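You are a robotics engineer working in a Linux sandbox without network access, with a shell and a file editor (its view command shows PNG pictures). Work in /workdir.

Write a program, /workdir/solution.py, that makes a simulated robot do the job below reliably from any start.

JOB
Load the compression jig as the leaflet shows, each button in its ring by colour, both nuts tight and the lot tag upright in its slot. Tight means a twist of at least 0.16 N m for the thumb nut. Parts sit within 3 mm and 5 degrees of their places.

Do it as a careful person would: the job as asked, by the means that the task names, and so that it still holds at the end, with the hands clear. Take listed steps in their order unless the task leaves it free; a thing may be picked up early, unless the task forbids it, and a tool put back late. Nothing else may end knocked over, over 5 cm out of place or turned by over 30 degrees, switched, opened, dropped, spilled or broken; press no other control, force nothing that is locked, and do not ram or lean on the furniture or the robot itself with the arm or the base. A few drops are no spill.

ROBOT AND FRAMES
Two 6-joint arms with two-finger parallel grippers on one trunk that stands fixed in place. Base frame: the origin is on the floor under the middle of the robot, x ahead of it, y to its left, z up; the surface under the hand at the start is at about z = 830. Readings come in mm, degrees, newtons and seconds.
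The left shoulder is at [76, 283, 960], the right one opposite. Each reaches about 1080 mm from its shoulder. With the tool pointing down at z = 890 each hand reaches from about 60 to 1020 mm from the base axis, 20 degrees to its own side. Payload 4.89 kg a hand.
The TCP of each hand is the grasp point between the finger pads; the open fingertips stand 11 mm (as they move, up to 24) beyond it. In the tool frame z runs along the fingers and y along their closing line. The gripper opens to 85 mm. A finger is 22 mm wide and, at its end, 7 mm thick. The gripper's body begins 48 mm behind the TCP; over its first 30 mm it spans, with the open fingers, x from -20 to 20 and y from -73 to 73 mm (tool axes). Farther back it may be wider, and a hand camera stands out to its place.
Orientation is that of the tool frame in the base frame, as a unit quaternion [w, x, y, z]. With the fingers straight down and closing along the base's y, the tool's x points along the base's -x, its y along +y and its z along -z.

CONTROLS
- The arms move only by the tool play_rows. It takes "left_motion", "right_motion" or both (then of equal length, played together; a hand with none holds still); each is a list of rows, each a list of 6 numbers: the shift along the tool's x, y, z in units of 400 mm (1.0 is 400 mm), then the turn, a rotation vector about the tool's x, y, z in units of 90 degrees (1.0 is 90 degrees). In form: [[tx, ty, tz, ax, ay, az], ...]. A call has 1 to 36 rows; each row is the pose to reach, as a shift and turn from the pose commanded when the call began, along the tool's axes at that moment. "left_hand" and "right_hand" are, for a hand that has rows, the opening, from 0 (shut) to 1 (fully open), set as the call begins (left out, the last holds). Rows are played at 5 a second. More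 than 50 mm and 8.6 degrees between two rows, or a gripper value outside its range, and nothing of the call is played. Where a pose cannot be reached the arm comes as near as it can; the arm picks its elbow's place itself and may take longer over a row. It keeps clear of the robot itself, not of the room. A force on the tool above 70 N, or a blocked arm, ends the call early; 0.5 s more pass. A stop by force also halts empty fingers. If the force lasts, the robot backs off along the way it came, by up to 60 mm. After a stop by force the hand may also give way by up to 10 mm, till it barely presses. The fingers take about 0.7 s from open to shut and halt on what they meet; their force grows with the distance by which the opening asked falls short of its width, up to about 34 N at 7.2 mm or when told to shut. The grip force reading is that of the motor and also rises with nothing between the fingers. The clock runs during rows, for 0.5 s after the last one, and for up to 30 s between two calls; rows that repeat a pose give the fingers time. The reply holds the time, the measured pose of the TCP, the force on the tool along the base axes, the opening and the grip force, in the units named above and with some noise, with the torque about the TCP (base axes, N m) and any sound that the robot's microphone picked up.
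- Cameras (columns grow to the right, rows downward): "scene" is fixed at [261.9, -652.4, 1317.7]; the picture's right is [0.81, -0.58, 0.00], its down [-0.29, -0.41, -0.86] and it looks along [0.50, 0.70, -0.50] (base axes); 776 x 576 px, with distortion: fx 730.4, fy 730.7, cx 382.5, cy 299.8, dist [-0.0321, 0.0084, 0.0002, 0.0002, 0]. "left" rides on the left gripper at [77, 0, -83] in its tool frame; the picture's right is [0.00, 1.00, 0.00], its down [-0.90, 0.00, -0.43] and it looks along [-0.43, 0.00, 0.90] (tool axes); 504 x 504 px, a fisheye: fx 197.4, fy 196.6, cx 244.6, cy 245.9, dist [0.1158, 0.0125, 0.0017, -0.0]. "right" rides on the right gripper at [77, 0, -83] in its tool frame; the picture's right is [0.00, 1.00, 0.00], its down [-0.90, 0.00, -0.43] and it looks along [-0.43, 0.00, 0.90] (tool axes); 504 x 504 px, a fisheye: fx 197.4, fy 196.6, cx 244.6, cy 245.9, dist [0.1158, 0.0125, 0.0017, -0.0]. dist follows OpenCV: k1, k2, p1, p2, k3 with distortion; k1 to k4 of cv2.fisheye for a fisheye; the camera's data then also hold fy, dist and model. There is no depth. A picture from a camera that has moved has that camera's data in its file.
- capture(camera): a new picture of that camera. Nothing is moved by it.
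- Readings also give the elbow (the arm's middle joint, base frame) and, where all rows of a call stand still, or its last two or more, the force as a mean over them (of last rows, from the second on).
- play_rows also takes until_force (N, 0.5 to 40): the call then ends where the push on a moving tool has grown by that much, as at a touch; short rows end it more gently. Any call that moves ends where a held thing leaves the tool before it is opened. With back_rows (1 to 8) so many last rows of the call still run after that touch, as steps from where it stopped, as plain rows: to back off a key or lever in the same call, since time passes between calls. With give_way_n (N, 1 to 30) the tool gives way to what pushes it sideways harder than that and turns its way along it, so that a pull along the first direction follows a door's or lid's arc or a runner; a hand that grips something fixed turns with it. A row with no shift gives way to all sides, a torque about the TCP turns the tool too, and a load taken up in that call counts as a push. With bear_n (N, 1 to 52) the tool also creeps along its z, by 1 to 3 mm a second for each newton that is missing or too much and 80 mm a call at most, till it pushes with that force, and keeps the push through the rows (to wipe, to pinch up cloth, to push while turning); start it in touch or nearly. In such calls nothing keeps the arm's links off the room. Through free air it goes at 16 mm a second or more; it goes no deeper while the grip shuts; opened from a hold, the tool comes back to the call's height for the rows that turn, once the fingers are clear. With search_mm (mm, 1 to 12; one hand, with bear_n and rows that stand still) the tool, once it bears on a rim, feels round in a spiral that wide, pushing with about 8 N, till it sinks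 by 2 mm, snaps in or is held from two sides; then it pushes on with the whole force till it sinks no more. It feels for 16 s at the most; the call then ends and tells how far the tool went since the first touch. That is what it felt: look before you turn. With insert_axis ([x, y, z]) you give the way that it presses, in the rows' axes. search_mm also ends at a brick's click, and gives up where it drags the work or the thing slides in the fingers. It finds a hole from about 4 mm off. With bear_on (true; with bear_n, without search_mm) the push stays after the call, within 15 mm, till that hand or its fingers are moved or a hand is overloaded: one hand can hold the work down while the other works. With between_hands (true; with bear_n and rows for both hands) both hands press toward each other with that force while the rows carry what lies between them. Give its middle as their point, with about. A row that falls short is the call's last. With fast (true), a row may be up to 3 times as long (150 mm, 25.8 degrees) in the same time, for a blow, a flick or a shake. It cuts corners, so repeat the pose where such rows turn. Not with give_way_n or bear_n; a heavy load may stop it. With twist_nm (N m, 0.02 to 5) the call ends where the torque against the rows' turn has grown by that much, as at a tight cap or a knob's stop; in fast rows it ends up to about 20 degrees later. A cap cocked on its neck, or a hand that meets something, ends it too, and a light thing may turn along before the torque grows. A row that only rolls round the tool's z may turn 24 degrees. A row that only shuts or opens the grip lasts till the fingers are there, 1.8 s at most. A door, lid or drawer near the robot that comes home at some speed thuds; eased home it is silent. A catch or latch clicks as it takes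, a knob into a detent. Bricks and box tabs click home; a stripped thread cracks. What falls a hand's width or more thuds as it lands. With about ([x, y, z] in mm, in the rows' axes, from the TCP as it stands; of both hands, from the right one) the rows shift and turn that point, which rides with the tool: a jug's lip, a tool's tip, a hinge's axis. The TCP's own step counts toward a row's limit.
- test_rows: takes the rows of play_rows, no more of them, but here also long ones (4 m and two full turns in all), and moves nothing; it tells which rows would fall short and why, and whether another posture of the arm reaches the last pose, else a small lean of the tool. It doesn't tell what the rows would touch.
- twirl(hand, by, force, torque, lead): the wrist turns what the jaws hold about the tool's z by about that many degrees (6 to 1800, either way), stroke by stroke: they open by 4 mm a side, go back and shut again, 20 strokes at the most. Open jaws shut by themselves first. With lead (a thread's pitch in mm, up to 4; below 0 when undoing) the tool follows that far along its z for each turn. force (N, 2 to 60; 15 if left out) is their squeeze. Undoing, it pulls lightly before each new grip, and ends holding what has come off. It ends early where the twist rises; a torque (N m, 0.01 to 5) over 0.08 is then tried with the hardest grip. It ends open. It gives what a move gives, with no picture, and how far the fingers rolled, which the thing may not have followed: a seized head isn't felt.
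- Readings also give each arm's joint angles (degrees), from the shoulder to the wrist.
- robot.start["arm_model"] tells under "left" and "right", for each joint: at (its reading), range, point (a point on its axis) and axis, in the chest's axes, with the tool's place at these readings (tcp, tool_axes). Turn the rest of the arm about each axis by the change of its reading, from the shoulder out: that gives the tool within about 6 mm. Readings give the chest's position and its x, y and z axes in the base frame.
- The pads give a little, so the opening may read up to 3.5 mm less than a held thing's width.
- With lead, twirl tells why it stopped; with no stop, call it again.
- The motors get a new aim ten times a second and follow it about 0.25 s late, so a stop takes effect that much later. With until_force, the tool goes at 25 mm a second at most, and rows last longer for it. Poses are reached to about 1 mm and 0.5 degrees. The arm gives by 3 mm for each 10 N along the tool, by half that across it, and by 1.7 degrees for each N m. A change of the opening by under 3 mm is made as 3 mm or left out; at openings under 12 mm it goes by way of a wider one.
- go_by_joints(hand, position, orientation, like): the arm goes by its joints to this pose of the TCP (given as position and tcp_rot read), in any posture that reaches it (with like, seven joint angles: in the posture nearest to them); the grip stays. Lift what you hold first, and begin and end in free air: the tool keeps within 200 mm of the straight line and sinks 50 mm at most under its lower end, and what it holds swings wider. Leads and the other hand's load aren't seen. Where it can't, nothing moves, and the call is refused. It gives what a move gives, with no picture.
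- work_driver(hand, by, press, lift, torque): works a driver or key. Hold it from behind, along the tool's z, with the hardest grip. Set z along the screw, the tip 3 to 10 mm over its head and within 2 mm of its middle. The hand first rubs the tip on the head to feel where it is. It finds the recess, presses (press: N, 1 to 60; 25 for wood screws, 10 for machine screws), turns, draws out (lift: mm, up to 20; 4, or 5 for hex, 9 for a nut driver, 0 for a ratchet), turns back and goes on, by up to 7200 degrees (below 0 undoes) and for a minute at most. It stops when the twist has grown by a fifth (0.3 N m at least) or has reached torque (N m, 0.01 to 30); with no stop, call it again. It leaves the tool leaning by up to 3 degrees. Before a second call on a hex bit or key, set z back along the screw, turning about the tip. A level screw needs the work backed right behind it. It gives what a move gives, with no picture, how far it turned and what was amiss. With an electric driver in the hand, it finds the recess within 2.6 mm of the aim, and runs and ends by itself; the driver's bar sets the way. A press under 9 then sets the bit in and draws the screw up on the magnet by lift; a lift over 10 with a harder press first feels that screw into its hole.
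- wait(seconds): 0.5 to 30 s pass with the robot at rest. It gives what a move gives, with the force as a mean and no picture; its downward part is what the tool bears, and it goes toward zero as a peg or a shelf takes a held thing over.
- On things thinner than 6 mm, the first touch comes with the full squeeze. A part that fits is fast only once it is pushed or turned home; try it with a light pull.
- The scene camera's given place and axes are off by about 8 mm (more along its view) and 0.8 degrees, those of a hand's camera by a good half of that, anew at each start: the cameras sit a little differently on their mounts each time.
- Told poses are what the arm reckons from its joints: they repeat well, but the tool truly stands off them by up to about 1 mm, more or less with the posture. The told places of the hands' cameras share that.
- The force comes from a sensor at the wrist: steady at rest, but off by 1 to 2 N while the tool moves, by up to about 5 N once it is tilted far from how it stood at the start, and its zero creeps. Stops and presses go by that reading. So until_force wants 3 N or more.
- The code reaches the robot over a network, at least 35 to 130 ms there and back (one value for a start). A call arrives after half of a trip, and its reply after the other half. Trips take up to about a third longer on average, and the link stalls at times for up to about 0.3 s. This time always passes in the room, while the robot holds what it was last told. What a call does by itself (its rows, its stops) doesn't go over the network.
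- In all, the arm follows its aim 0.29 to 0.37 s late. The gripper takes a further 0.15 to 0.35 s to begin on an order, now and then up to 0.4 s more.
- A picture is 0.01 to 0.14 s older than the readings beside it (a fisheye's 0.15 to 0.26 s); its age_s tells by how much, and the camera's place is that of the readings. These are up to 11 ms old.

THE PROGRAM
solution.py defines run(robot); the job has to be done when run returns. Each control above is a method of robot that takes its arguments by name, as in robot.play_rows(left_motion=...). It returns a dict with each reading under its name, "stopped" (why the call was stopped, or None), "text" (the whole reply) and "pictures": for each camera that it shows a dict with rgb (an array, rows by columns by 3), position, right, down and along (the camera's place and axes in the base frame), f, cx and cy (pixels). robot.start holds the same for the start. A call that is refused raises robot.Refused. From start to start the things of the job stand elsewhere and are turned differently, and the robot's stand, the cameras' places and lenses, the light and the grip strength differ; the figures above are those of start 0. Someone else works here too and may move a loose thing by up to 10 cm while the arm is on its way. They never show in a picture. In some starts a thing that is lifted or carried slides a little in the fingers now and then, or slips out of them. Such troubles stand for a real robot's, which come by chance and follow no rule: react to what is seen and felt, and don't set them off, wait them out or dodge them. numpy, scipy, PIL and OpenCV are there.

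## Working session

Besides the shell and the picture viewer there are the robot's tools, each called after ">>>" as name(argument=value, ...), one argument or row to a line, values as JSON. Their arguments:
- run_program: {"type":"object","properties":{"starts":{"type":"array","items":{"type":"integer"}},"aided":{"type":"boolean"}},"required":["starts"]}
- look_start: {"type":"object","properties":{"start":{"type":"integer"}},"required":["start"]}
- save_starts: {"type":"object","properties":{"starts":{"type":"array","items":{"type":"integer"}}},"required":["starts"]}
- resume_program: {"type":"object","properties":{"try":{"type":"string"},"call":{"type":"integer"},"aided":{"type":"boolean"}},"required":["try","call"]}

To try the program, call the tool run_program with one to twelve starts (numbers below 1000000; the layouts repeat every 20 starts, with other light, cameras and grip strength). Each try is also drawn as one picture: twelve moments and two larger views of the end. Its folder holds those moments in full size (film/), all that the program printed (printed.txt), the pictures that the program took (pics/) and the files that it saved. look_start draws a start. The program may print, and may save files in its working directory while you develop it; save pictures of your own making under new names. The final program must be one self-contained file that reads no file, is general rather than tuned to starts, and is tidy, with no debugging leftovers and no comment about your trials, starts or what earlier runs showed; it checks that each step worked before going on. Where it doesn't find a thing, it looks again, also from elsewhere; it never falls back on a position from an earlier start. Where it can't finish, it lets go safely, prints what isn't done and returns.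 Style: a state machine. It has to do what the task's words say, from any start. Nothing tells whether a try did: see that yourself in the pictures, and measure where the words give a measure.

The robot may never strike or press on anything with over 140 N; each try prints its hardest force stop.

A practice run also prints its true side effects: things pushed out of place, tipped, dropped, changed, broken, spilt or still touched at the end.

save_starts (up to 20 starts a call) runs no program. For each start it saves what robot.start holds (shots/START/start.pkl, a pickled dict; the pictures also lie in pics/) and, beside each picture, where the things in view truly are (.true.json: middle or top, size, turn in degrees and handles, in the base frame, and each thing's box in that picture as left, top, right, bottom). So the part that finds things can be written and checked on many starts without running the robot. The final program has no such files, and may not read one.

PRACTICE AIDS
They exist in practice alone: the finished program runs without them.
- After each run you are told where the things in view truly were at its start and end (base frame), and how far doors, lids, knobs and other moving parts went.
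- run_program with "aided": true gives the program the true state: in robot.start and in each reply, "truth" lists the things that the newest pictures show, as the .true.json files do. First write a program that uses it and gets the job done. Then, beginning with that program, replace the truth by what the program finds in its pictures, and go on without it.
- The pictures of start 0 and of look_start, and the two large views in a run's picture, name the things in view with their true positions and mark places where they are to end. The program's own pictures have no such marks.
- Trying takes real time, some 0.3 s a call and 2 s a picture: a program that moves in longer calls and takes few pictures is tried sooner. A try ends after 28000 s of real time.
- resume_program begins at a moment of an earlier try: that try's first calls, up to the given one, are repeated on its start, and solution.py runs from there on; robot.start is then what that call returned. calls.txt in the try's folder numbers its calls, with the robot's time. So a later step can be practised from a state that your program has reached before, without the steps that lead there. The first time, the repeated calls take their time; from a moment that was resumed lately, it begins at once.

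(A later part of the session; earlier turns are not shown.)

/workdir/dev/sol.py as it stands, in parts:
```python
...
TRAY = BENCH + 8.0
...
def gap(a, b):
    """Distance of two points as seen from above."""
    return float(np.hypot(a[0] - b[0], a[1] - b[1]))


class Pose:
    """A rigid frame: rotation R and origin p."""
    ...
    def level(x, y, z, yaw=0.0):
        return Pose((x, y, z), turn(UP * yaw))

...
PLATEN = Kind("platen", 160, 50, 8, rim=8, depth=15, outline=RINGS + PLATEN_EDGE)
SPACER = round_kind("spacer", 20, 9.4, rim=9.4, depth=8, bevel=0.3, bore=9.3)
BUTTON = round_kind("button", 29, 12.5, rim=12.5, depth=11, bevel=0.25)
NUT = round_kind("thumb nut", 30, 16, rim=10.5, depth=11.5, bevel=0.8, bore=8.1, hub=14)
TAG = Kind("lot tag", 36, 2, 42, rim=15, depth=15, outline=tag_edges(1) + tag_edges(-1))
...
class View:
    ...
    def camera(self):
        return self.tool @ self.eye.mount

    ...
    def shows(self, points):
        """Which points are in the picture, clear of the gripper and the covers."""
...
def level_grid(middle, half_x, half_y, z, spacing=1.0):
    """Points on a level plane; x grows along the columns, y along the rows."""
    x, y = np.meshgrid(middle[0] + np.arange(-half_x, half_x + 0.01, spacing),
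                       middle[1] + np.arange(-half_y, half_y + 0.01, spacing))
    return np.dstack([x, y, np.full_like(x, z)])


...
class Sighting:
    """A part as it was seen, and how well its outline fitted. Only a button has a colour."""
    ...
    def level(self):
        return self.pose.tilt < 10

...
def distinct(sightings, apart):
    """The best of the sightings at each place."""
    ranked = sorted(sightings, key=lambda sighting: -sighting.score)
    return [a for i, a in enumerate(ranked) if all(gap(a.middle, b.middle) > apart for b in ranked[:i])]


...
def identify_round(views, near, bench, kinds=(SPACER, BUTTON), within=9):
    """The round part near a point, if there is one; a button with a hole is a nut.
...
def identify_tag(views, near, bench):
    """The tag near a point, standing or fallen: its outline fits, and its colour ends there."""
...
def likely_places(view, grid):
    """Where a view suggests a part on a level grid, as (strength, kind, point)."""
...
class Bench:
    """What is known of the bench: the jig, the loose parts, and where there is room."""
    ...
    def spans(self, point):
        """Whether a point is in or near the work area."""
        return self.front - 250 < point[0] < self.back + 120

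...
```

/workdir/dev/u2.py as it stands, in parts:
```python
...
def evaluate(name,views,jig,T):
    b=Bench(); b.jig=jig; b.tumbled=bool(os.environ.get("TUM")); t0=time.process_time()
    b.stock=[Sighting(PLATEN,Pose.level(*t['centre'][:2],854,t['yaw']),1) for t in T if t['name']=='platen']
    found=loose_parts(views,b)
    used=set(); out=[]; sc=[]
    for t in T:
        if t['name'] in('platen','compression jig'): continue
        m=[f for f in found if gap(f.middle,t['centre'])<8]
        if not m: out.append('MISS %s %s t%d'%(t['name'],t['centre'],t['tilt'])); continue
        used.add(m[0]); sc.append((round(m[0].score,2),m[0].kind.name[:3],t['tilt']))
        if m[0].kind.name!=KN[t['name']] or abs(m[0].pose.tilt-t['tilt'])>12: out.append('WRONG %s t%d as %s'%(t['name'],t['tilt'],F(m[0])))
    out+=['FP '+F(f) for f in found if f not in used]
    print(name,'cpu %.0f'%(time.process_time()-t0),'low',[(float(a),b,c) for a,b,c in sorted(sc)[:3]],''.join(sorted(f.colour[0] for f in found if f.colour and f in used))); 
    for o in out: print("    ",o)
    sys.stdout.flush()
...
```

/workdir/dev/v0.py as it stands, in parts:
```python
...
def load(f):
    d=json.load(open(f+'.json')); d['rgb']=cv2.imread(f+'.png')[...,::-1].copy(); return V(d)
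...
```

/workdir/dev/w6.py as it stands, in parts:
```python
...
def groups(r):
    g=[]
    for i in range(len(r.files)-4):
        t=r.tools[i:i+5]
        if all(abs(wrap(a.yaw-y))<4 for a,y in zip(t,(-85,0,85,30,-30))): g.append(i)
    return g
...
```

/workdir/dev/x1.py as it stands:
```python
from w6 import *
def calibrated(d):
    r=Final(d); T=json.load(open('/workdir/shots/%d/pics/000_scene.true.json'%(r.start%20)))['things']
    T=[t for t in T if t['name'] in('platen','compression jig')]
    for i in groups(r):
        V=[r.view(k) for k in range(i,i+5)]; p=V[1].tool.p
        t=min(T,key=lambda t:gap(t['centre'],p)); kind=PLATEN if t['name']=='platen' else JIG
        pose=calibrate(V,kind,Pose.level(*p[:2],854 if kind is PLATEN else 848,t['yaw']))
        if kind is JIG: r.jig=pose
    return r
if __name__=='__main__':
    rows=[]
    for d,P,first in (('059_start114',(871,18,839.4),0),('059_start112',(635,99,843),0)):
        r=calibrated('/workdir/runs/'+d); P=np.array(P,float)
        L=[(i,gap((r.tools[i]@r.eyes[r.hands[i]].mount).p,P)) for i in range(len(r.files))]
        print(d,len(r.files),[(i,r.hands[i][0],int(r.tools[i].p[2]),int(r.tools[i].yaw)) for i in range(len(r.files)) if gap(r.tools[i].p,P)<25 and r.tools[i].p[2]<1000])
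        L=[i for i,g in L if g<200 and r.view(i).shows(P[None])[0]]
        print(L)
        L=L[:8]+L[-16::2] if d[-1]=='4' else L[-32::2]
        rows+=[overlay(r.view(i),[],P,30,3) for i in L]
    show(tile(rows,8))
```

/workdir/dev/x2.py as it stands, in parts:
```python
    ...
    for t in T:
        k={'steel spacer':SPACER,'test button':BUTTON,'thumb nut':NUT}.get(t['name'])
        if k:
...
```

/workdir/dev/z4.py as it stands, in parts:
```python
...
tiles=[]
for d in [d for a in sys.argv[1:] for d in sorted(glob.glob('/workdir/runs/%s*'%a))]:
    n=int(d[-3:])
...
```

View /workdir/dev/a.png

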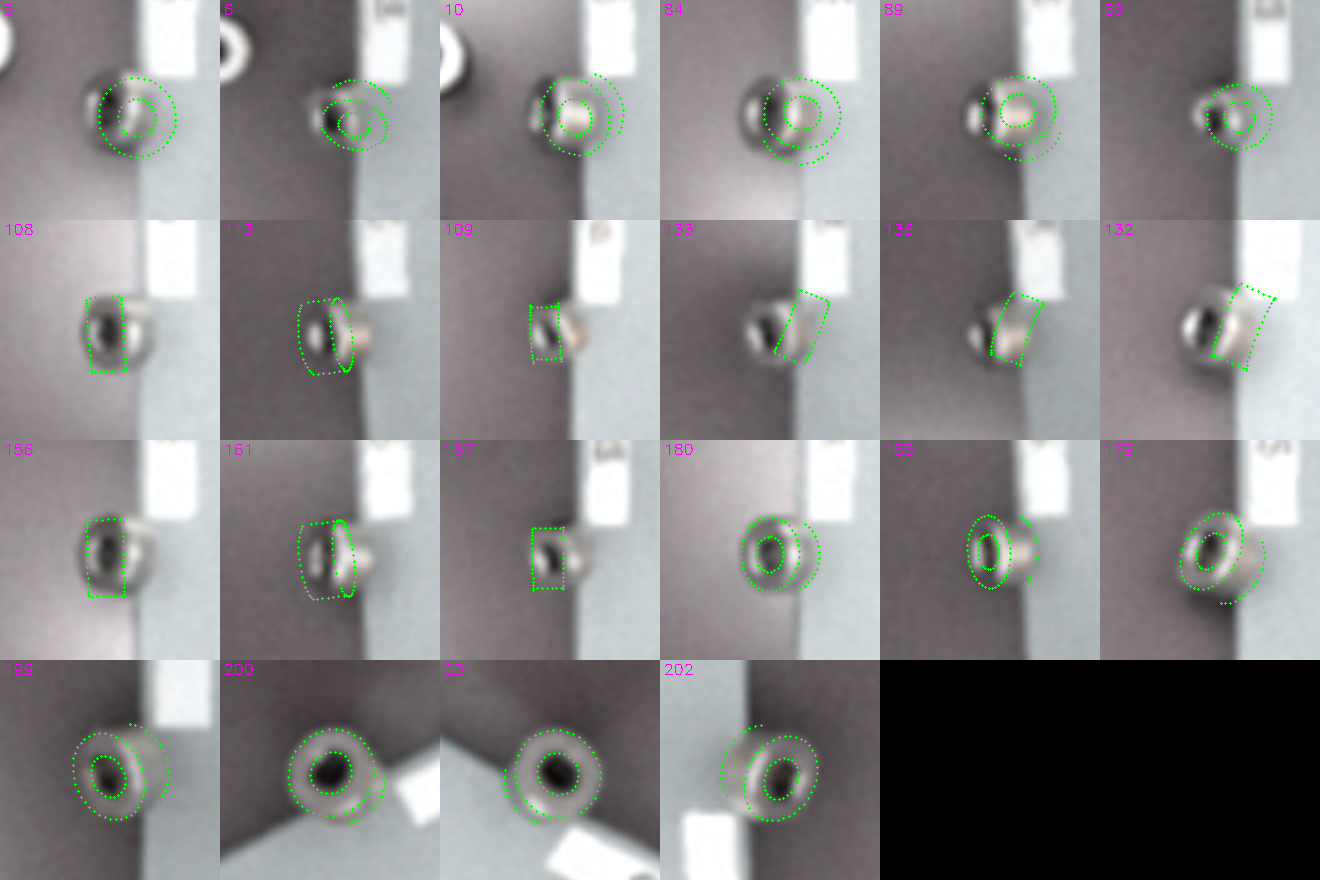

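```bash
cd /workdir/dev; cat > z6.py <<'E'
from x1 import *
import multiprocessing as mp
cv2.setNumThreads(1)
KN={'steel spacer':'spacer','test button':'button','thumb nut':'thumb nut','lot tag':'lot tag','platen':'platen'}
def variant(views,bench):
    places=[]
    for view in views:
        low=likely_places(view,level_grid(view.camera.p,270,270,TRAY+5))
        places+=[(*place,view) for place in low if bench.spans(place[2])]
    base,extra,left,tried=[],[],[],[]
    for s,kind,point,view in sorted(places,key=lambda place:-place[0]):
        if any(k is kind and gap(point,p)<9 for k,p in tried): continue
        agree=[(st,v) for st,k,p,v in places if k is kind and v is not view and gap(point,p)<14]
        if not agree: continue
        tried.append((kind,point))
        showing=[v for v in views if v.shows(level_grid(point,14,14,point[2],14)).all()]
        showing.sort(key=lambda v:gap(v.camera.p,point))
        showing=showing[:2]+[v for v in showing[2:3] if gap(v.camera.p,point)<220]
        if len(showing)<2: continue
        f=identify_round(showing,point,bench,(kind,)) if kind.round else identify_tag(showing,point,bench)
        if f: base.append(f)
        elif kind is SPACER:
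            best=[view,max(agree,key=lambda a:a[0])[1]]
            g=identify_round(best,point,bench,(kind,))
            if g: extra.append((s,g))
            left.append((s,max(a[0] for a in agree),point))
    return base,extra,left
def one(d):
    r=calibrated(d); n=groups(r)[0]
    T=json.load(open('/workdir/shots/%d/pics/000_scene.true.json'%(r.start%20)))['things']
    T=[t for t in T if t['name'] in KN or t['name']=='compression jig']
    b=Bench(); b.jig=r.jig
    b.stock=[Sighting(PLATEN,Pose.level(*t['centre'][:2],854,t['yaw']),1) for t in T if t['name']=='platen']
    xs=[t['centre'][0] for t in T]; b.front,b.back=min(xs),max(xs)
    base,extra,left=variant([r.view(i) for i in range(n)],b); base=distinct(base,14)
    def what(p):
        t=min(T,key=lambda t:gap(t['centre'],p)); return '%s t%d'%(t['name'],t['tilt']) if gap(t['centre'],p)<9 else '-'
    out=[d[-12:]]
    out+=['   MISS %s %s t%d'%(t['name'],t['centre'],t['tilt']) for t in T if t['name'] not in('platen','compression jig') and not any(gap(f.middle,t['centre'])<8 for f in base)]
    out+=['   extra %.2f %s = %s'%(s,F(g),what(g.middle)) for s,g in extra if all(gap(g.middle,f.middle)>14 for f in base)]
    L=[(s,s2,p) for s,s2,p in left if all(gap(p,f.middle)>14 for f in base)]
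    out.append('   left %d: '%len(L)+'; '.join('%.2f/%.2f (%d,%d) %s'%(s,s2,*p[:2],what(p)) for s,s2,p in L[:4]))
    return '\n'.join(out)
if __name__=='__main__':
    ds=[d for a in sys.argv[1:] for d in sorted(glob.glob('/workdir/runs/%s*'%a))]
    with mp.Pool(2) as P:
        for o in P.imap(one,ds): print(o,flush=True)
E
timeout 570 python z6.py 080 079 066 059 058 2>&1 | cut -c1-200
```

```text
080_start146
   extra 0.37 spacer  [731.8 189.1 854.6] tilt 28 yaw 1.4 s 0.23 = -
   left 54: 0.63/0.41 (1008,-247) -; 0.62/0.52 (1009,-222) -; 0.60/0.53 (1006,-272) -; 0.51/0.49 (471,6) -
080_start147
   MISS steel spacer [690.0, 295.0, 840.0] t43
   extra 0.57 spacer  [691.2 295.9 840.6] tilt 48 yaw -8.7 s 0.52 = steel spacer t43
   extra 0.33 spacer  [692.3 310.8 840.3] tilt 43 yaw 7.7 s 0.24 = -
   left 68: 0.57/0.56 (685,296) steel spacer t43; 0.51/0.45 (701,391) -; 0.49/0.47 (789,-226) -; 0.49/0.48 (472,89) -
080_start148
   extra 0.37 spacer  [ 737.  -252.   839.6] tilt 55 yaw 1.3 s 0.32 = -
   extra 0.34 spacer  [ 732.5 -103.2  844.8] tilt 59 yaw -13.1 s 0.21 = -
   extra 0.33 spacer  [ 745.1 -104.3  844. ] tilt 48 yaw -0.1 s 0.21 = -
   left 43: 0.51/0.48 (415,5) -; 0.48/0.47 (671,458) -; 0.46/0.46 (672,385) -; 0.46/0.43 (415,138) -
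080_start149
   left 56: 0.66/0.49 (905,-304) -; 0.66/0.42 (896,-232) -; 0.60/0.40 (910,-141) -; 0.55/0.43 (898,-252) -
080_start150
   extra 0.35 spacer  [732.1 145.7 856.5] tilt 47 yaw 15.4 s 0.25 = -
   left 56: 0.54/0.54 (1003,-290) -; 0.54/0.41 (1005,-265) -; 0.51/0.36 (1006,-239) -; 0.49/0.48 (471,10) -
080_start151
   left 31: 0.49/0.49 (270,-41) -; 0.48/0.46 (272,90) -; 0.47/0.42 (271,112) -; 0.45/0.46 (272,75) -
079_start140
   left 55: 0.57/0.51 (996,-174) -; 0.49/0.49 (413,52) -; 0.48/0.45 (414,185) -; 0.46/0.44 (604,472) -
079_start141
   left 33: 0.62/0.45 (912,-376) -; 0.53/0.46 (917,-355) -; 0.50/0.49 (365,-97) -; 0.49/0.46 (923,-331) -
079_start142
   extra 0.41 spacer  [460.6 233.9 838.4] tilt 41 yaw 0.1 s 0.26 = -
   left 59: 0.61/0.49 (1005,-259) -; 0.60/0.43 (1004,-234) -; 0.56/0.55 (1006,-209) -; 0.55/0.37 (1025,-95) -
079_start143
   extra 0.38 spacer  [660.6  28.5 856.8] tilt 49 yaw 4.6 s 0.19 = -
   extra 0.35 spacer  [660.4  27.9 855.1] tilt 31 yaw -3.5 s 0.21 = -
   left 71: 0.67/0.63 (932,-247) -; 0.63/0.67 (945,-247) -; 0.58/0.55 (934,-339) -; 0.58/0.36 (964,-159) -
079_start144
   left 40: 0.56/0.45 (784,-284) -; 0.55/0.39 (786,-263) -; 0.54/0.51 (784,-309) -; 0.52/0.47 (786,-336) -
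079_start145
   extra 0.36 spacer  [590.6  78.5 856.5] tilt 53 yaw -5.8 s 0.26 = -
   left 37: 0.65/0.42 (830,-258) -; 0.61/0.49 (826,-303) -; 0.60/0.45 (828,-278) -; 0.56/0.55 (824,-328) -
066_start116
   extra 0.39 spacer  [632.2 176.  856.4] tilt 18 yaw 1.5 s 0.20 = -
   extra 0.34 spacer  [ 656.1 -193.1  841.8] tilt 49 yaw -0.4 s 0.22 = -
   left 45: 0.67/0.66 (887,-278) -; 0.60/0.59 (901,-187) -; 0.59/0.57 (893,-232) -; 0.59/0.59 (890,-257) -
066_start117
   left 36: 0.61/0.34 (932,-250) -; 0.58/0.43 (922,-294) -; 0.57/0.38 (928,-270) -; 0.55/0.54 (916,-319) -
066_start118
   extra 0.39 spacer  [ 687.8 -163.3  840.5] tilt 52 yaw 10.6 s 0.20 = -
   left 48: 0.56/0.33 (872,-192) -; 0.54/0.34 (859,-239) -; 0.50/0.45 (318,49) -; 0.49/0.46 (318,-84) -
066_start119
   extra 0.37 spacer  [728.7  88.6 854. ] tilt 30 yaw 3.0 s 0.24 = -
   left 46: 0.65/0.40 (916,-222) -; 0.63/0.40 (930,-131) -; 0.60/0.50 (929,-293) -; 0.56/0.43 (919,-242) -
066_start132
   left 43: 0.56/0.49 (922,-313) -; 0.54/0.41 (927,-363) -; 0.53/0.36 (918,-49) -; 0.51/0.40 (925,-338) -
066_start134
   MISS steel spacer [548.0, 80.0, 835.0] t0
   extra 0.85 spacer  [546.9  79.7 834.5] tilt 0 yaw -0.0 s 0.72 = steel spacer t0
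   extra 0.39 spacer  [731.2  51.2 859.7] tilt 49 yaw 0.0 s 0.22 = -
   extra 0.38 spacer  [731.1  78.1 855.8] tilt 32 yaw -4.3 s 0.19 = -
   left 64: 0.85/0.85 (549,81) steel spacer t0; 0.69/0.34 (1043,-197) -; 0.59/0.33 (1039,-253) -; 0.52/0.41 (1040,-366) -
059_start110
   extra 0.38 spacer  [720.2 -43.8 845.5] tilt 59 yaw -13.0 s 0.26 = -
   left 59: 0.66/0.36 (1007,-218) -; 0.61/0.43 (1006,-239) -; 0.59/0.57 (1003,-290) -; 0.58/0.45 (1005,-264) -
059_start111
   left 35: 0.60/0.50 (824,-275) -; 0.51/0.48 (473,384) -; 0.50/0.45 (475,305) -; 0.50/0.46 (270,84) -
059_start112
   extra 0.35 spacer  [ 651.3 -305.1  838.2] tilt 57 yaw -1.2 s 0.36 = -
   left 45: 0.69/0.41 (927,-385) -; 0.59/0.44 (926,-364) -; 0.58/0.47 (925,-339) -; 0.57/0.54 (921,-313) -
059_start113
   extra 0.39 spacer  [ 602.1 -202.5  839.3] tilt 57 yaw -4.8 s 0.46 = -
   left 31: 0.49/0.48 (322,-137) -; 0.48/0.48 (322,-11) -; 0.46/0.43 (321,-32) -; 0.45/0.45 (322,-117) -
059_start114
   extra 0.37 spacer  [734.4  51.1 858.1] tilt 50 yaw -9.5 s 0.23 = -
   extra 0.36 spacer  [734.2  48.4 854.1] tilt 14 yaw 1.2 s 0.24 = -
   extra 0.32 spacer  [735.1  56.2 858.4] tilt 47 yaw -0.1 s 0.23 = -
   left 61: 0.54/0.47 (695,329) -; 0.50/0.49 (473,-90) -; 0.49/0.50 (464,-97) -; 0.48/0.48 (473,36) -
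059_start115
   extra 0.34 spacer  [ 626.3 -365.4  840.1] tilt 58 yaw 12.6 s 0.33 = -
   left 32: 0.66/0.51 (886,-474) -; 0.66/0.45 (879,-402) -; 0.59/0.42 (897,-313) -; 0.58/0.48 (881,-423) -
058_start120
   left 43: 0.50/0.49 (609,473) -; 0.49/0.41 (937,88) -; 0.49/0.48 (416,52) -; 0.46/0.44 (415,72) -
058_start121
   left 39: 0.70/0.47 (912,-375) -; 0.55/0.50 (916,-355) -; 0.53/0.51 (366,-97) -; 0.52/0.49 (923,-330) -
058_start122
   extra 0.34 spacer  [881.3 226.5 857.1] tilt 20 yaw 1.4 s 0.22 = -
   left 71: 0.63/0.34 (1028,-123) -; 0.56/0.49 (1005,-258) -; 0.53/0.52 (1005,-204) -; 0.53/0.38 (1025,-94) -
058_start123
   extra 0.39 spacer  [ 713.8 -226.7  838.7] tilt 54 yaw -9.5 s 0.40 = -
   extra 0.39 spacer  [658.1  26.3 852.8] tilt 31 yaw 0.3 s 0.20 = -
   left 63: 0.64/0.56 (932,-245) -; 0.56/0.50 (935,-315) -; 0.56/0.64 (946,-245) -; 0.54/0.51 (931,-265) -
058_start126
   extra 0.38 spacer  [734.5 188.9 853.5] tilt 21 yaw -1.8 s 0.25 = -
   extra 0.32 spacer  [754.  -62.8 843.8] tilt 58 yaw 12.9 s 0.22 = -
   left 56: 0.62/0.41 (1007,-248) -; 0.60/0.53 (1009,-224) -; 0.59/0.50 (1005,-274) -; 0.50/0.50 (463,5) -
058_start127
   extra 0.40 spacer  [733.2  97.2 853.7] tilt 41 yaw -5.9 s 0.24 = -
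   extra 0.38 spacer  [870.3 -95.3 842.7] tilt 42 yaw -6.6 s 0.29 = -
   extra 0.35 spacer  [731.8  99.1 856.1] tilt 30 yaw 0.2 s 0.24 = -
   left 57: 0.54/0.47 (734,122) -; 0.51/0.49 (471,-43) -; 0.50/0.49 (462,68) -; 0.50/0.49 (472,83) -
```

```bash
cd /workdir && md5sum solution.py && wc -l solution.py && diff -r dev/src dev/src_079 && echo same && grep -n "def loose_parts" -A75 dev/src/e_round.py
```

```text
1e85ab5afaa1815573b59294a115c838  solution.py
1860 solution.py
same
240:def loose_parts(views, bench):
241-    """The round parts and the tag that two or more of these views agree on."""
242-    places = []
243-    for view in views:
244-        low = likely_places(view, level_grid(view.camera.p, 270, 270, TRAY + 5))
245-        high = likely_places(view, level_grid(bench.jig.p, 110, 110, bench.deck + 10))
246-        places += [(*place, view) for place in low if bench.spans(place[2])]
247-        places += [(*place, view) for place in high if bench.on_jig(place[2])]
248-    found, tried = [], []
249-    for _, kind, point, view in sorted(places, key=lambda place: -place[0]):
250-        if any(k is kind and gap(point, p) < 9 for k, p in tried):
251-            continue
252-        if not any(k is kind and v is not view and gap(point, p) < 14 for _, k, p, v in places):
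253-            continue
254-        tried.append((kind, point))
255-        showing = [v for v in views if v.shows(level_grid(point, 14, 14, point[2], 14)).all()]
256-        showing.sort(key=lambda v: gap(v.camera.p, point))
257-        showing = showing[:2] + [v for v in showing[2:3] if gap(v.camera.p, point) < 220]
258-        if len(showing) >= 2:
259-            found.append(identify_round(showing, point, bench, (kind,)) if kind.round
260-                         else identify_tag(showing, point, bench))
261-    return distinct(filter(None, found), 14)
262-
263-
264-def clutter(views, points):
265-    """How rough the bench looks at the points; 1 where no view shows it."""
266-    total = count = 0
267-    for view in views:
268-        seen = view.shows(points) & (np.linalg.norm((points - view.camera.p)[..., :2], axis=-1) < 280)
269-        total = total + seen * sample(view.roughness, view.project(points))
270-        count = count + seen
271-    return np.where(count > 0, total / np.maximum(count, 1), 1.0)
272-
273-
```

```bash
cd /workdir && cat dev/z6.py && cat dev/z3.py && cat dev/z4.py && cat dev/build.sh && ls
```

```text
from x1 import *
import multiprocessing as mp
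cv2.setNumThreads(1)
KN={'steel spacer':'spacer','test button':'button','thumb nut':'thumb nut','lot tag':'lot tag','platen':'platen'}
def variant(views,bench):
    places=[]
    for view in views:
        low=likely_places(view,level_grid(view.camera.p,270,270,TRAY+5))
        places+=[(*place,view) for place in low if bench.spans(place[2])]
    base,extra,left,tried=[],[],[],[]
    for s,kind,point,view in sorted(places,key=lambda place:-place[0]):
        if any(k is kind and gap(point,p)<9 for k,p in tried): continue
        agree=[(st,v) for st,k,p,v in places if k is kind and v is not view and gap(point,p)<14]
        if not agree: continue
        tried.append((kind,point))
        showing=[v for v in views if v.shows(level_grid(point,14,14,point[2],14)).all()]
        showing.sort(key=lambda v:gap(v.camera.p,point))
        showing=showing[:2]+[v for v in showing[2:3] if gap(v.camera.p,point)<220]
        if len(showing)<2: continue
        f=identify_round(showing,point,bench,(kind,)) if kind.round else identify_tag(showing,point,bench)
        if f: base.append(f)
        elif kind is SPACER:
            best=[view,max(agree,key=lambda a:a[0])[1]]
            g=identify_round(best,point,bench,(kind,))
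            if g: extra.append((s,g))
            left.append((s,max(a[0] for a in agree),point))
    return base,extra,left
def one(d):
    r=calibrated(d); n=groups(r)[0]
    T=json.load(open('/workdir/shots/%d/pics/000_scene.true.json'%(r.start%20)))['things']
    T=[t for t in T if t['name'] in KN or t['name']=='compression jig']
    b=Bench(); b.jig=r.jig
    b.stock=[Sighting(PLATEN,Pose.level(*t['centre'][:2],854,t['yaw']),1) for t in T if t['name']=='platen']
    xs=[t['centre'][0] for t in T]; b.front,b.back=min(xs),max(xs)
    base,extra,left=variant([r.view(i) for i in range(n)],b); base=distinct(base,14)
    def what(p):
        t=min(T,key=lambda t:gap(t['centre'],p)); return '%s t%d'%(t['name'],t['tilt']) if gap(t['centre'],p)<9 else '-'
    out=[d[-12:]]
    out+=['   MISS %s %s t%d'%(t['name'],t['centre'],t['tilt']) for t in T if t['name'] not in('platen','compression jig') and not any(gap(f.middle,t['centre'])<8 for f in base)]
    out+=['   extra %.2f %s = %s'%(s,F(g),what(g.middle)) for s,g in extra if all(gap(g.middle,f.middle)>14 for f in base)]
    L=[(s,s2,p) for s,s2,p in left if all(gap(p,f.middle)>14 for f in base)]
    out.append('   left %d: '%len(L)+'; '.join('%.2f/%.2f (%d,%d) %s'%(s,s2,*p[:2],what(p)) for s,s2,p in L[:4]))
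    return '\n'.join(out)
if __name__=='__main__':
    ds=[d for a in sys.argv[1:] for d in sorted(glob.glob('/workdir/runs/%s*'%a))]
    with mp.Pool(2) as P:
        for o in P.imap(one,ds): print(o,flush=True)
"""end views: last capture of each run, and the last views before each platen is fetched"""
import cv2,glob,os,sys,json,numpy as np
tiles=[]
for d in [d for a in sys.argv[1:] for d in sorted(glob.glob('/workdir/runs/%s*'%a))]:
    fs=sorted([f for f in glob.glob(d+'/pics/*.png') if not os.path.basename(f).startswith('000_')],key=lambda f:int(os.path.basename(f).split('_')[0]))
    ims=[cv2.imread(f) for f in fs[-3:]]
    im=np.hstack([i[80:380,90:410] for i in (ims[0],ims[2])])
    cv2.putText(im,d[-3:],(4,22),0,0.8,(255,0,255),2); tiles.append(im)
tiles+=[np.zeros_like(tiles[0])]*(-len(tiles)%3)
cv2.imwrite('/workdir/dev/a.png',np.vstack([np.hstack(tiles[i:i+3]) for i in range(0,len(tiles),3)]))
"""for each run, the last picture taken over the jig with three buttons showing on each floor"""
import cv2,glob,os,sys,json,numpy as np
J={140:(764,113),141:(710,-13),142:(828,187),143:(715,61),144:(628,16),145:(548,27),146:(780,100),147:(780,50),148:(708,97),149:(728,83),150:(780,100),151:(626,73)}
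tiles=[]
for d in [d for a in sys.argv[1:] for d in sorted(glob.glob('/workdir/runs/%s*'%a))]:
    n=int(d[-3:])
    fs=sorted([f for f in glob.glob(d+'/pics/*.png') if not os.path.basename(f).startswith('000_')],key=lambda f:int(os.path.basename(f).split('_')[0]))
    over=[]
    for i,f in enumerate(fs):
        c=json.load(open(f[:-3]+'json')); r,dn,al=(np.array(c[k]) for k in('right','down','along'))
        x=-0.9*dn-0.43*al; z=-0.43*dn+0.9*al; tcp=np.array(c['position'])-77*x+83*z
        over.append(np.hypot(*(tcp[:2]-J[n]))<7 and abs(tcp[2]-966)<6)
    pairs=[i for i in range(1,len(fs)) if over[i] and over[i-1] and i>28]
    # checks over the jig's middle: 3 buttons, platen, 3 buttons, platen
    print(n,len(pairs),pairs)
    pick=(pairs[-6],pairs[-2])
    im=np.hstack([cv2.imread(fs[i])[60:360,90:410] for i in pick]); cv2.putText(im,str(n),(4,22),0,0.8,(255,0,255),2); tiles.append(im)
tiles+=[np.zeros_like(tiles[0])]*(-len(tiles)%3)
cv2.imwrite('/workdir/dev/a.png',np.vstack([np.hstack(tiles[i:i+3]) for i in range(0,len(tiles),3)]))
#!/bin/bash
# build.sh -> solution.py with dev hooks; build.sh final -> without
cd /workdir/dev; cat src/*.py > sol.py
if [ "$1" = final ]; then cp sol.py ../solution.py; else cat sol.py hook.py > ../solution.py; fi
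python -m pyflakes sol.py 2>/dev/null || python -c "import sol"
dev
pics
runs
shots
solution.py
start0
```

```bash
cd /workdir/dev && sed -n 1,239p src/e_round.py
```

```text
def resting_height(kind, lean):
    """How high a leaning round part's middle lies over what its low edge rests on."""
    return kind.width / 2 * np.sin(np.radians(lean)) + kind.rim / 2 * np.cos(np.radians(lean))


def resting_poses(kind, near, floors, tumbled=False):
    """Ways for a part to rest over a point: flat on a floor or leaning from the lowest.

    A nut may lie upside down. One that has tumbled may also stand on its edge, or the tag on a corner.
    """
    def about(z, R):
        return Pose(np.array([*near[:2], z]) + R[:, 2] * kind.rim / 2, R)

    if kind is TAG:
        turns = [cocked(angle) for angle in ((0, -20, 20, -35, 35) if tumbled else (0,))]
        poses = [Pose.level(0, 0, max(min(floors), TRAY) + kind.height, yaw) @ cock
                 for cock in turns for yaw in range(-90, 90, 6)]
        return [pose.shifted((*near[:2], 0) - pose.p * (1, 1, 0)) for pose in poses]
    if kind is FALLEN_TAG:
        edges = ((heading(0), kind.width), (heading(90), kind.length)) if tumbled else ()
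        poses = [Pose.level(*near[:2], floor + kind.height, yaw) for floor in floors for yaw in range(-90, 90, 6)]
        for floor, (edge, size), lean in itertools.product(floors, edges, (25, 50, 90)):
            poses += [about(floor + size / 2 * np.sin(np.radians(lean)), turn(UP * yaw) @ turn(edge * lean))
                      for yaw in range(0, 360, 10)]
        return poses
    poses = [Pose.level(*near[:2], floor + kind.height) for floor in floors]
    poses += [about(min(floors) + resting_height(kind, lean), turn(heading(direction) * lean))
              for lean in (20, 32, 44) for direction in range(0, 360, 30)]
    if kind is NUT:
        poses += [about(floor + kind.rim / 2, turn((0, 180, 0))) for floor in floors]
    elif tumbled:
        poses += [about(floor + kind.width / 2, turn(UP * yaw) @ turn((0, 90, 0)))
                  for floor in floors for yaw in range(0, 180, 15)]
    return poses


def fit_score(view, kind, pose):
    """How well the part's outline fits, from about 0 to 1."""
    outline = kind.outline_in(pose)
    directions = view.match(outline, pose, np.zeros((1, 3)))[0]
    return float(directions * (0.5 + 0.5 * support([view], outline, pose, within=0.5)))


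def refine(views, kind, guess):
    """A guessed pose fitted to the views, keeping its way of resting.

    A leaning spacer is judged by the two best views of its face, which is a mirror when seen aslant.
    """
    def face_on(view):
        return unit(view.camera.p - guess.p) @ guess.R[:, 2]

    leaning = 1 < guess.tilt < STEEP
    if leaning and kind is SPACER:
        views = sorted(views, key=face_on)[-2:]
    swing = 8 if leaning or kind is FALLEN_TAG else 0.01
    play = (LOOSE, LOOSE, 0.2 + swing / 8, swing, swing, 0.01 if leaning and kind.round else 10)
    pose = align(views, kind.outline_in(guess), guess, play, (2, 1.5, 1.5))
    scores = [fit_score(view, kind, pose) for view in views]
    score = (np.mean(scores) + min(scores)) / 2
    if leaning:
        score *= min(1, max(map(face_on, views)) / 0.6) ** 2 * (13 < pose.tilt < 60)
    return Sighting(kind, pose, score)


def locate(views, kind, poses, within):
    """The part in the pose that fits best, from among these poses shifted a little."""
    guesses = best_guesses(views, kind, poses, level_grid((0, 0), within, within, 0).reshape(-1, 3))
    fits = [refine(views, kind, guess) for low, high in ((0, 1), (1, STEEP), (STEEP, 91))
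            for guess in [guess for guess in guesses if low <= guess.tilt < high][:3]]
    return max(fits, key=lambda fit: fit.score + 0.02 * (fit.pose.tilt < 1) + 0.07 * fit.on_edge)


def locate_seated(views, kind, seat):
    """A part in or near its seat; a nut may stand high, a platen may lean and the tag may be cocked."""
    shifts = level_grid((0, 0), 8, 8, 0).reshape(-1, 3)
    shifts = np.vstack([shifts + z * UP for z in ((0, 3, 6, 9) if kind is NUT else (0,))])
    poses = [seat @ cocked(angle) for angle in range(-30, 31, 5)] if kind is TAG else [seat]
    guess = best_guesses(views, kind, poses, shifts)[0]
    swing = 0.01 if kind.round else 3
    play = (2, 2, 0.3 if kind in (SPACER, BUTTON) else 2, swing, swing, swing)
    pose = align(views, kind.outline, guess, play, (2, 1.5, 1.5))
    if kind is TAG:  # its edges show only the turn in its own plane well
        along, _, up = pose.R[:, 2] @ seat.R
        pose = Pose(pose.p, seat.R @ turn((0, np.degrees(np.arctan2(along, up)), 0)))
    return Sighting(kind, pose, np.mean([fit_score(view, kind, pose) for view in views]))


def is_bare(views, ring):
    """Whether an engraved ring shows all round, so that no button is on it."""
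    return support(views, RING, align(views, RING, ring, (1, 1, 0.3, 0.01, 0.01, 0.01), (2, 1.5))) > 0.86


def is_there(views, part, seat):
    """Whether what was fitted at a seat is the part, and not the seat's own ring or edges."""
    if part.kind is BUTTON and is_bare(views, seat.shifted(-BUTTON.height * UP)):
        return False
    if part.kind is TAG and tag_share(views, part.pose, TAG_FACE) < 0.3:
        return False
    return part.score > (0.19 if part.kind is SPACER else 0.25)


def tag_yaws(jig):
    """The tool's yaws for two views along the slot and one across it."""
    return wrap(jig.yaw, 180) - 25, wrap(jig.yaw, 180) + 25, wrap(jig.yaw + 90, 180)


def sits_right(views, part, seat):
    """Whether a part is down in its seat; the slot sets the tag's place along it, but lets it lean."""
    if part.kind is PLATEN and support(views, PLATEN.outline, part.pose) < 0.6:
        return False
    along, across, high = seat.local(part.pose.p)
    return np.hypot(0 if part.kind is TAG else along, across) < 2.2 and high < 3.5 and part.pose.tilt < 4


def hue_and_saturation(colours):
    hsv = cv2.cvtColor(np.array(colours, np.float32, ndmin=3), cv2.COLOR_RGB2HSV)
    return hsv[..., 0].squeeze(), hsv[..., 1].squeeze()


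def face_colours(views, part):
    """The colour of a round part's top face in each view."""
    points = part.pose.apply(circle((part.kind.width + part.kind.bore) / 4, 24).points)
    return [np.median(view.colours(points), axis=0) for view in views]


def most_saturated(colours):
    return max(colours, key=lambda colour: hue_and_saturation(colour)[1])


def button_colour(views, button):
    """The name of the colour that is nearest to a button's; glare pales its top, but not its side."""
    colours = [min(face_colours(views, button), key=np.max)]
    side = circle(BUTTON.width / 2, 72, z=-BUTTON.height / 2, side=True)
    points, outward = button.pose.apply(side.points), side.facing[:, 0] @ button.pose.R.T
    lit = np.vstack([view.colours(points)[(outward * unit(view.camera.p - points)).sum(1) > 0.2]
                     for view in views])
    if len(lit):
        colours.append(np.median(lit, axis=0))
    colour = most_saturated(colours) + 1
    return min(BUTTON_COLOURS, key=lambda name: np.linalg.norm(np.log(colour / colour[1] / BUTTON_COLOURS[name])))


def hollow(views, part):
    """Whether a view shows a dark hole well inside the part's top face."""
    inside = part.pose.apply(level_grid((0, 0), 9, 9, 0).reshape(-1, 3))
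    inside = inside[np.linalg.norm(inside - part.pose.p, axis=1) < part.kind.width / 2 - 6]
    face = part.pose.apply(circle(part.kind.width / 2 - 2.5, 24).points)
    return min(view.colours(inside).sum(1).min() / np.median(view.colours(face).sum(1))
               for view in views) < 0.55


def identify_round(views, near, bench, kinds=(SPACER, BUTTON), within=9):
    """The round part near a point, if there is one; a button with a hole is a nut.

    Of a part on its edge only the size shows: it has to stand clear of other things, or be new since the survey.
    """
    found = max((locate(views, kind, bench.rests(kind, near), within) for kind in kinds),
                key=lambda sighting: sighting.score)
    around = clutter(views, found.middle + circle(found.kind.width / 2 + 9, 36).points[None])
    if found.on_edge:
        spot = level_grid(found.middle, 5, 5, found.middle[2])
        new = np.mean(clutter(views, spot) - clutter(bench.views, spot)) > 0.25
        return found if found.score > 0.2 and (around.mean() < 0.33 or new) else None
    if found.kind is SPACER and not found.level and around.max() < 0.35:  # there is nothing to lean on
        found = locate(views, SPACER, [pose for pose in bench.rests(SPACER, near) if pose.tilt < 1], within)
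    if found.kind is BUTTON and hollow(views, found):
        found = locate(views, NUT, bench.rests(NUT, near), within)
    if found.kind is BUTTON:
        found.colour = button_colour(views, found)
        mere_ring = any(gap(ring.p, found.middle) < 7 and is_bare(views, ring) for ring in bench.rings())
        return found if found.score > 0.35 and not mere_ring else None
    hue, saturation = hue_and_saturation(most_saturated(face_colours(views, found)))
    metal = saturation > 0.3 and 25 < hue < 70 if found.kind is NUT else saturation < 0.3
    least = 0.3 if found.kind is NUT or found.level else 0.19
    return found if metal and found.score > least and hollow(views, found) else None


def identify_platen(views, near):
    """The platen near this pose, if there is one; it may lean to either side."""
    for lean in (0, -25, 25):
        guess = near @ Pose(R=turn((lean, 0, 0)))
        pose = align(views, PLATEN.outline, guess, (LOOSE, LOOSE, 10, 3, 3, LOOSE), (5, 3, 2, 1.5))
        score = min(support([view], PLATEN.outline, pose) for view in views)
        if score > 0.72:
            return Sighting(PLATEN, pose, score)
    return None


def tag_coloured(colours, hue_limit=26):
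    hue, saturation = hue_and_saturation(colours)
    return (hue > 9) & (hue < hue_limit) & (saturation > 0.38)


def tag_share(views, pose, points, hue_limit=26):
    """How much of the tag's colour shows at these points of its frame."""
    return float(np.mean([tag_coloured(view.colours(pose.apply(points)), hue_limit) for view in views]))


def identify_tag(views, near, bench):
    """The tag near a point, standing or fallen: its outline fits, and its colour ends there."""
    def plausible(tag):
        plain = TAG_FACE if tag.kind is TAG else level_grid((-12, 0), 6, 15, 0, 3).reshape(-1, 3)
        around = tag_share(views, Pose(tag.pose.p), circle(45, 36).points, hue_limit=50)
        least = 0.4 if tag.kind is TAG and not tag.level else 0.3
        return tag.score > least and tag_share(views, tag.pose, plain) > 0.5 and around < 0.33

    options = [locate(views, TAG, bench.rests(TAG, near), 15)]
    if bench.tumbled and options[0].score < 0.55:
        fallen = locate(views, FALLEN_TAG, bench.rests(FALLEN_TAG, near), 15)
        fallen.pose = max(fallen.pose, fallen.pose @ HALF_TURN, key=lambda pose: lettering(views, pose))
        options.append(fallen)
    return max(filter(plausible, options), default=None,
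               key=lambda tag: tag.score + 0.05 * (tag.kind is TAG and tag.level))


def lettering(views, pose):
    """How much the white lettering pales the top half of a fallen tag in this pose."""
    points = pose.apply(level_grid((10, 0), 7, 14, 0).reshape(-1, 3))
    return np.mean([1 - hue_and_saturation(view.colours(points))[1] for view in views])


def likely_places(view, grid):
    """Where a view suggests a part on a level grid, as (strength, kind, point)."""
    edges = edge_field(view.plan(grid), 3.0) * view.shows(grid)[..., None].astype(np.float32)
    places = []
    for kind in (SPACER, BUTTON):
        ring, angle = annulus(kind.width / 2, 1.2)
        response = (cv2.filter2D(edges[..., 0], -1, ring * np.cos(2 * angle))
                    + cv2.filter2D(edges[..., 1], -1, ring * np.sin(2 * angle)))
        places += [(response[r, c], kind, grid[r, c]) for r, c in peaks(response, 0.32, 10)]

    for rise, size, least in ((25, 3.5, 0.08), (-8, 6, 0.3)):  # the tag standing, and lying
        coarse = grid[::2, ::2] + rise * UP
        tinted = (tag_coloured(view.colours(coarse)) & view.shows(coarse)).astype(np.float32)
        response = cv2.GaussianBlur(tinted, (0, 0), size) - cv2.GaussianBlur(tinted, (0, 0), 3 * size)
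        places += [(response[r, c], TAG, coarse[r, c]) for r, c in peaks(response, least, 10)]
    return places
```

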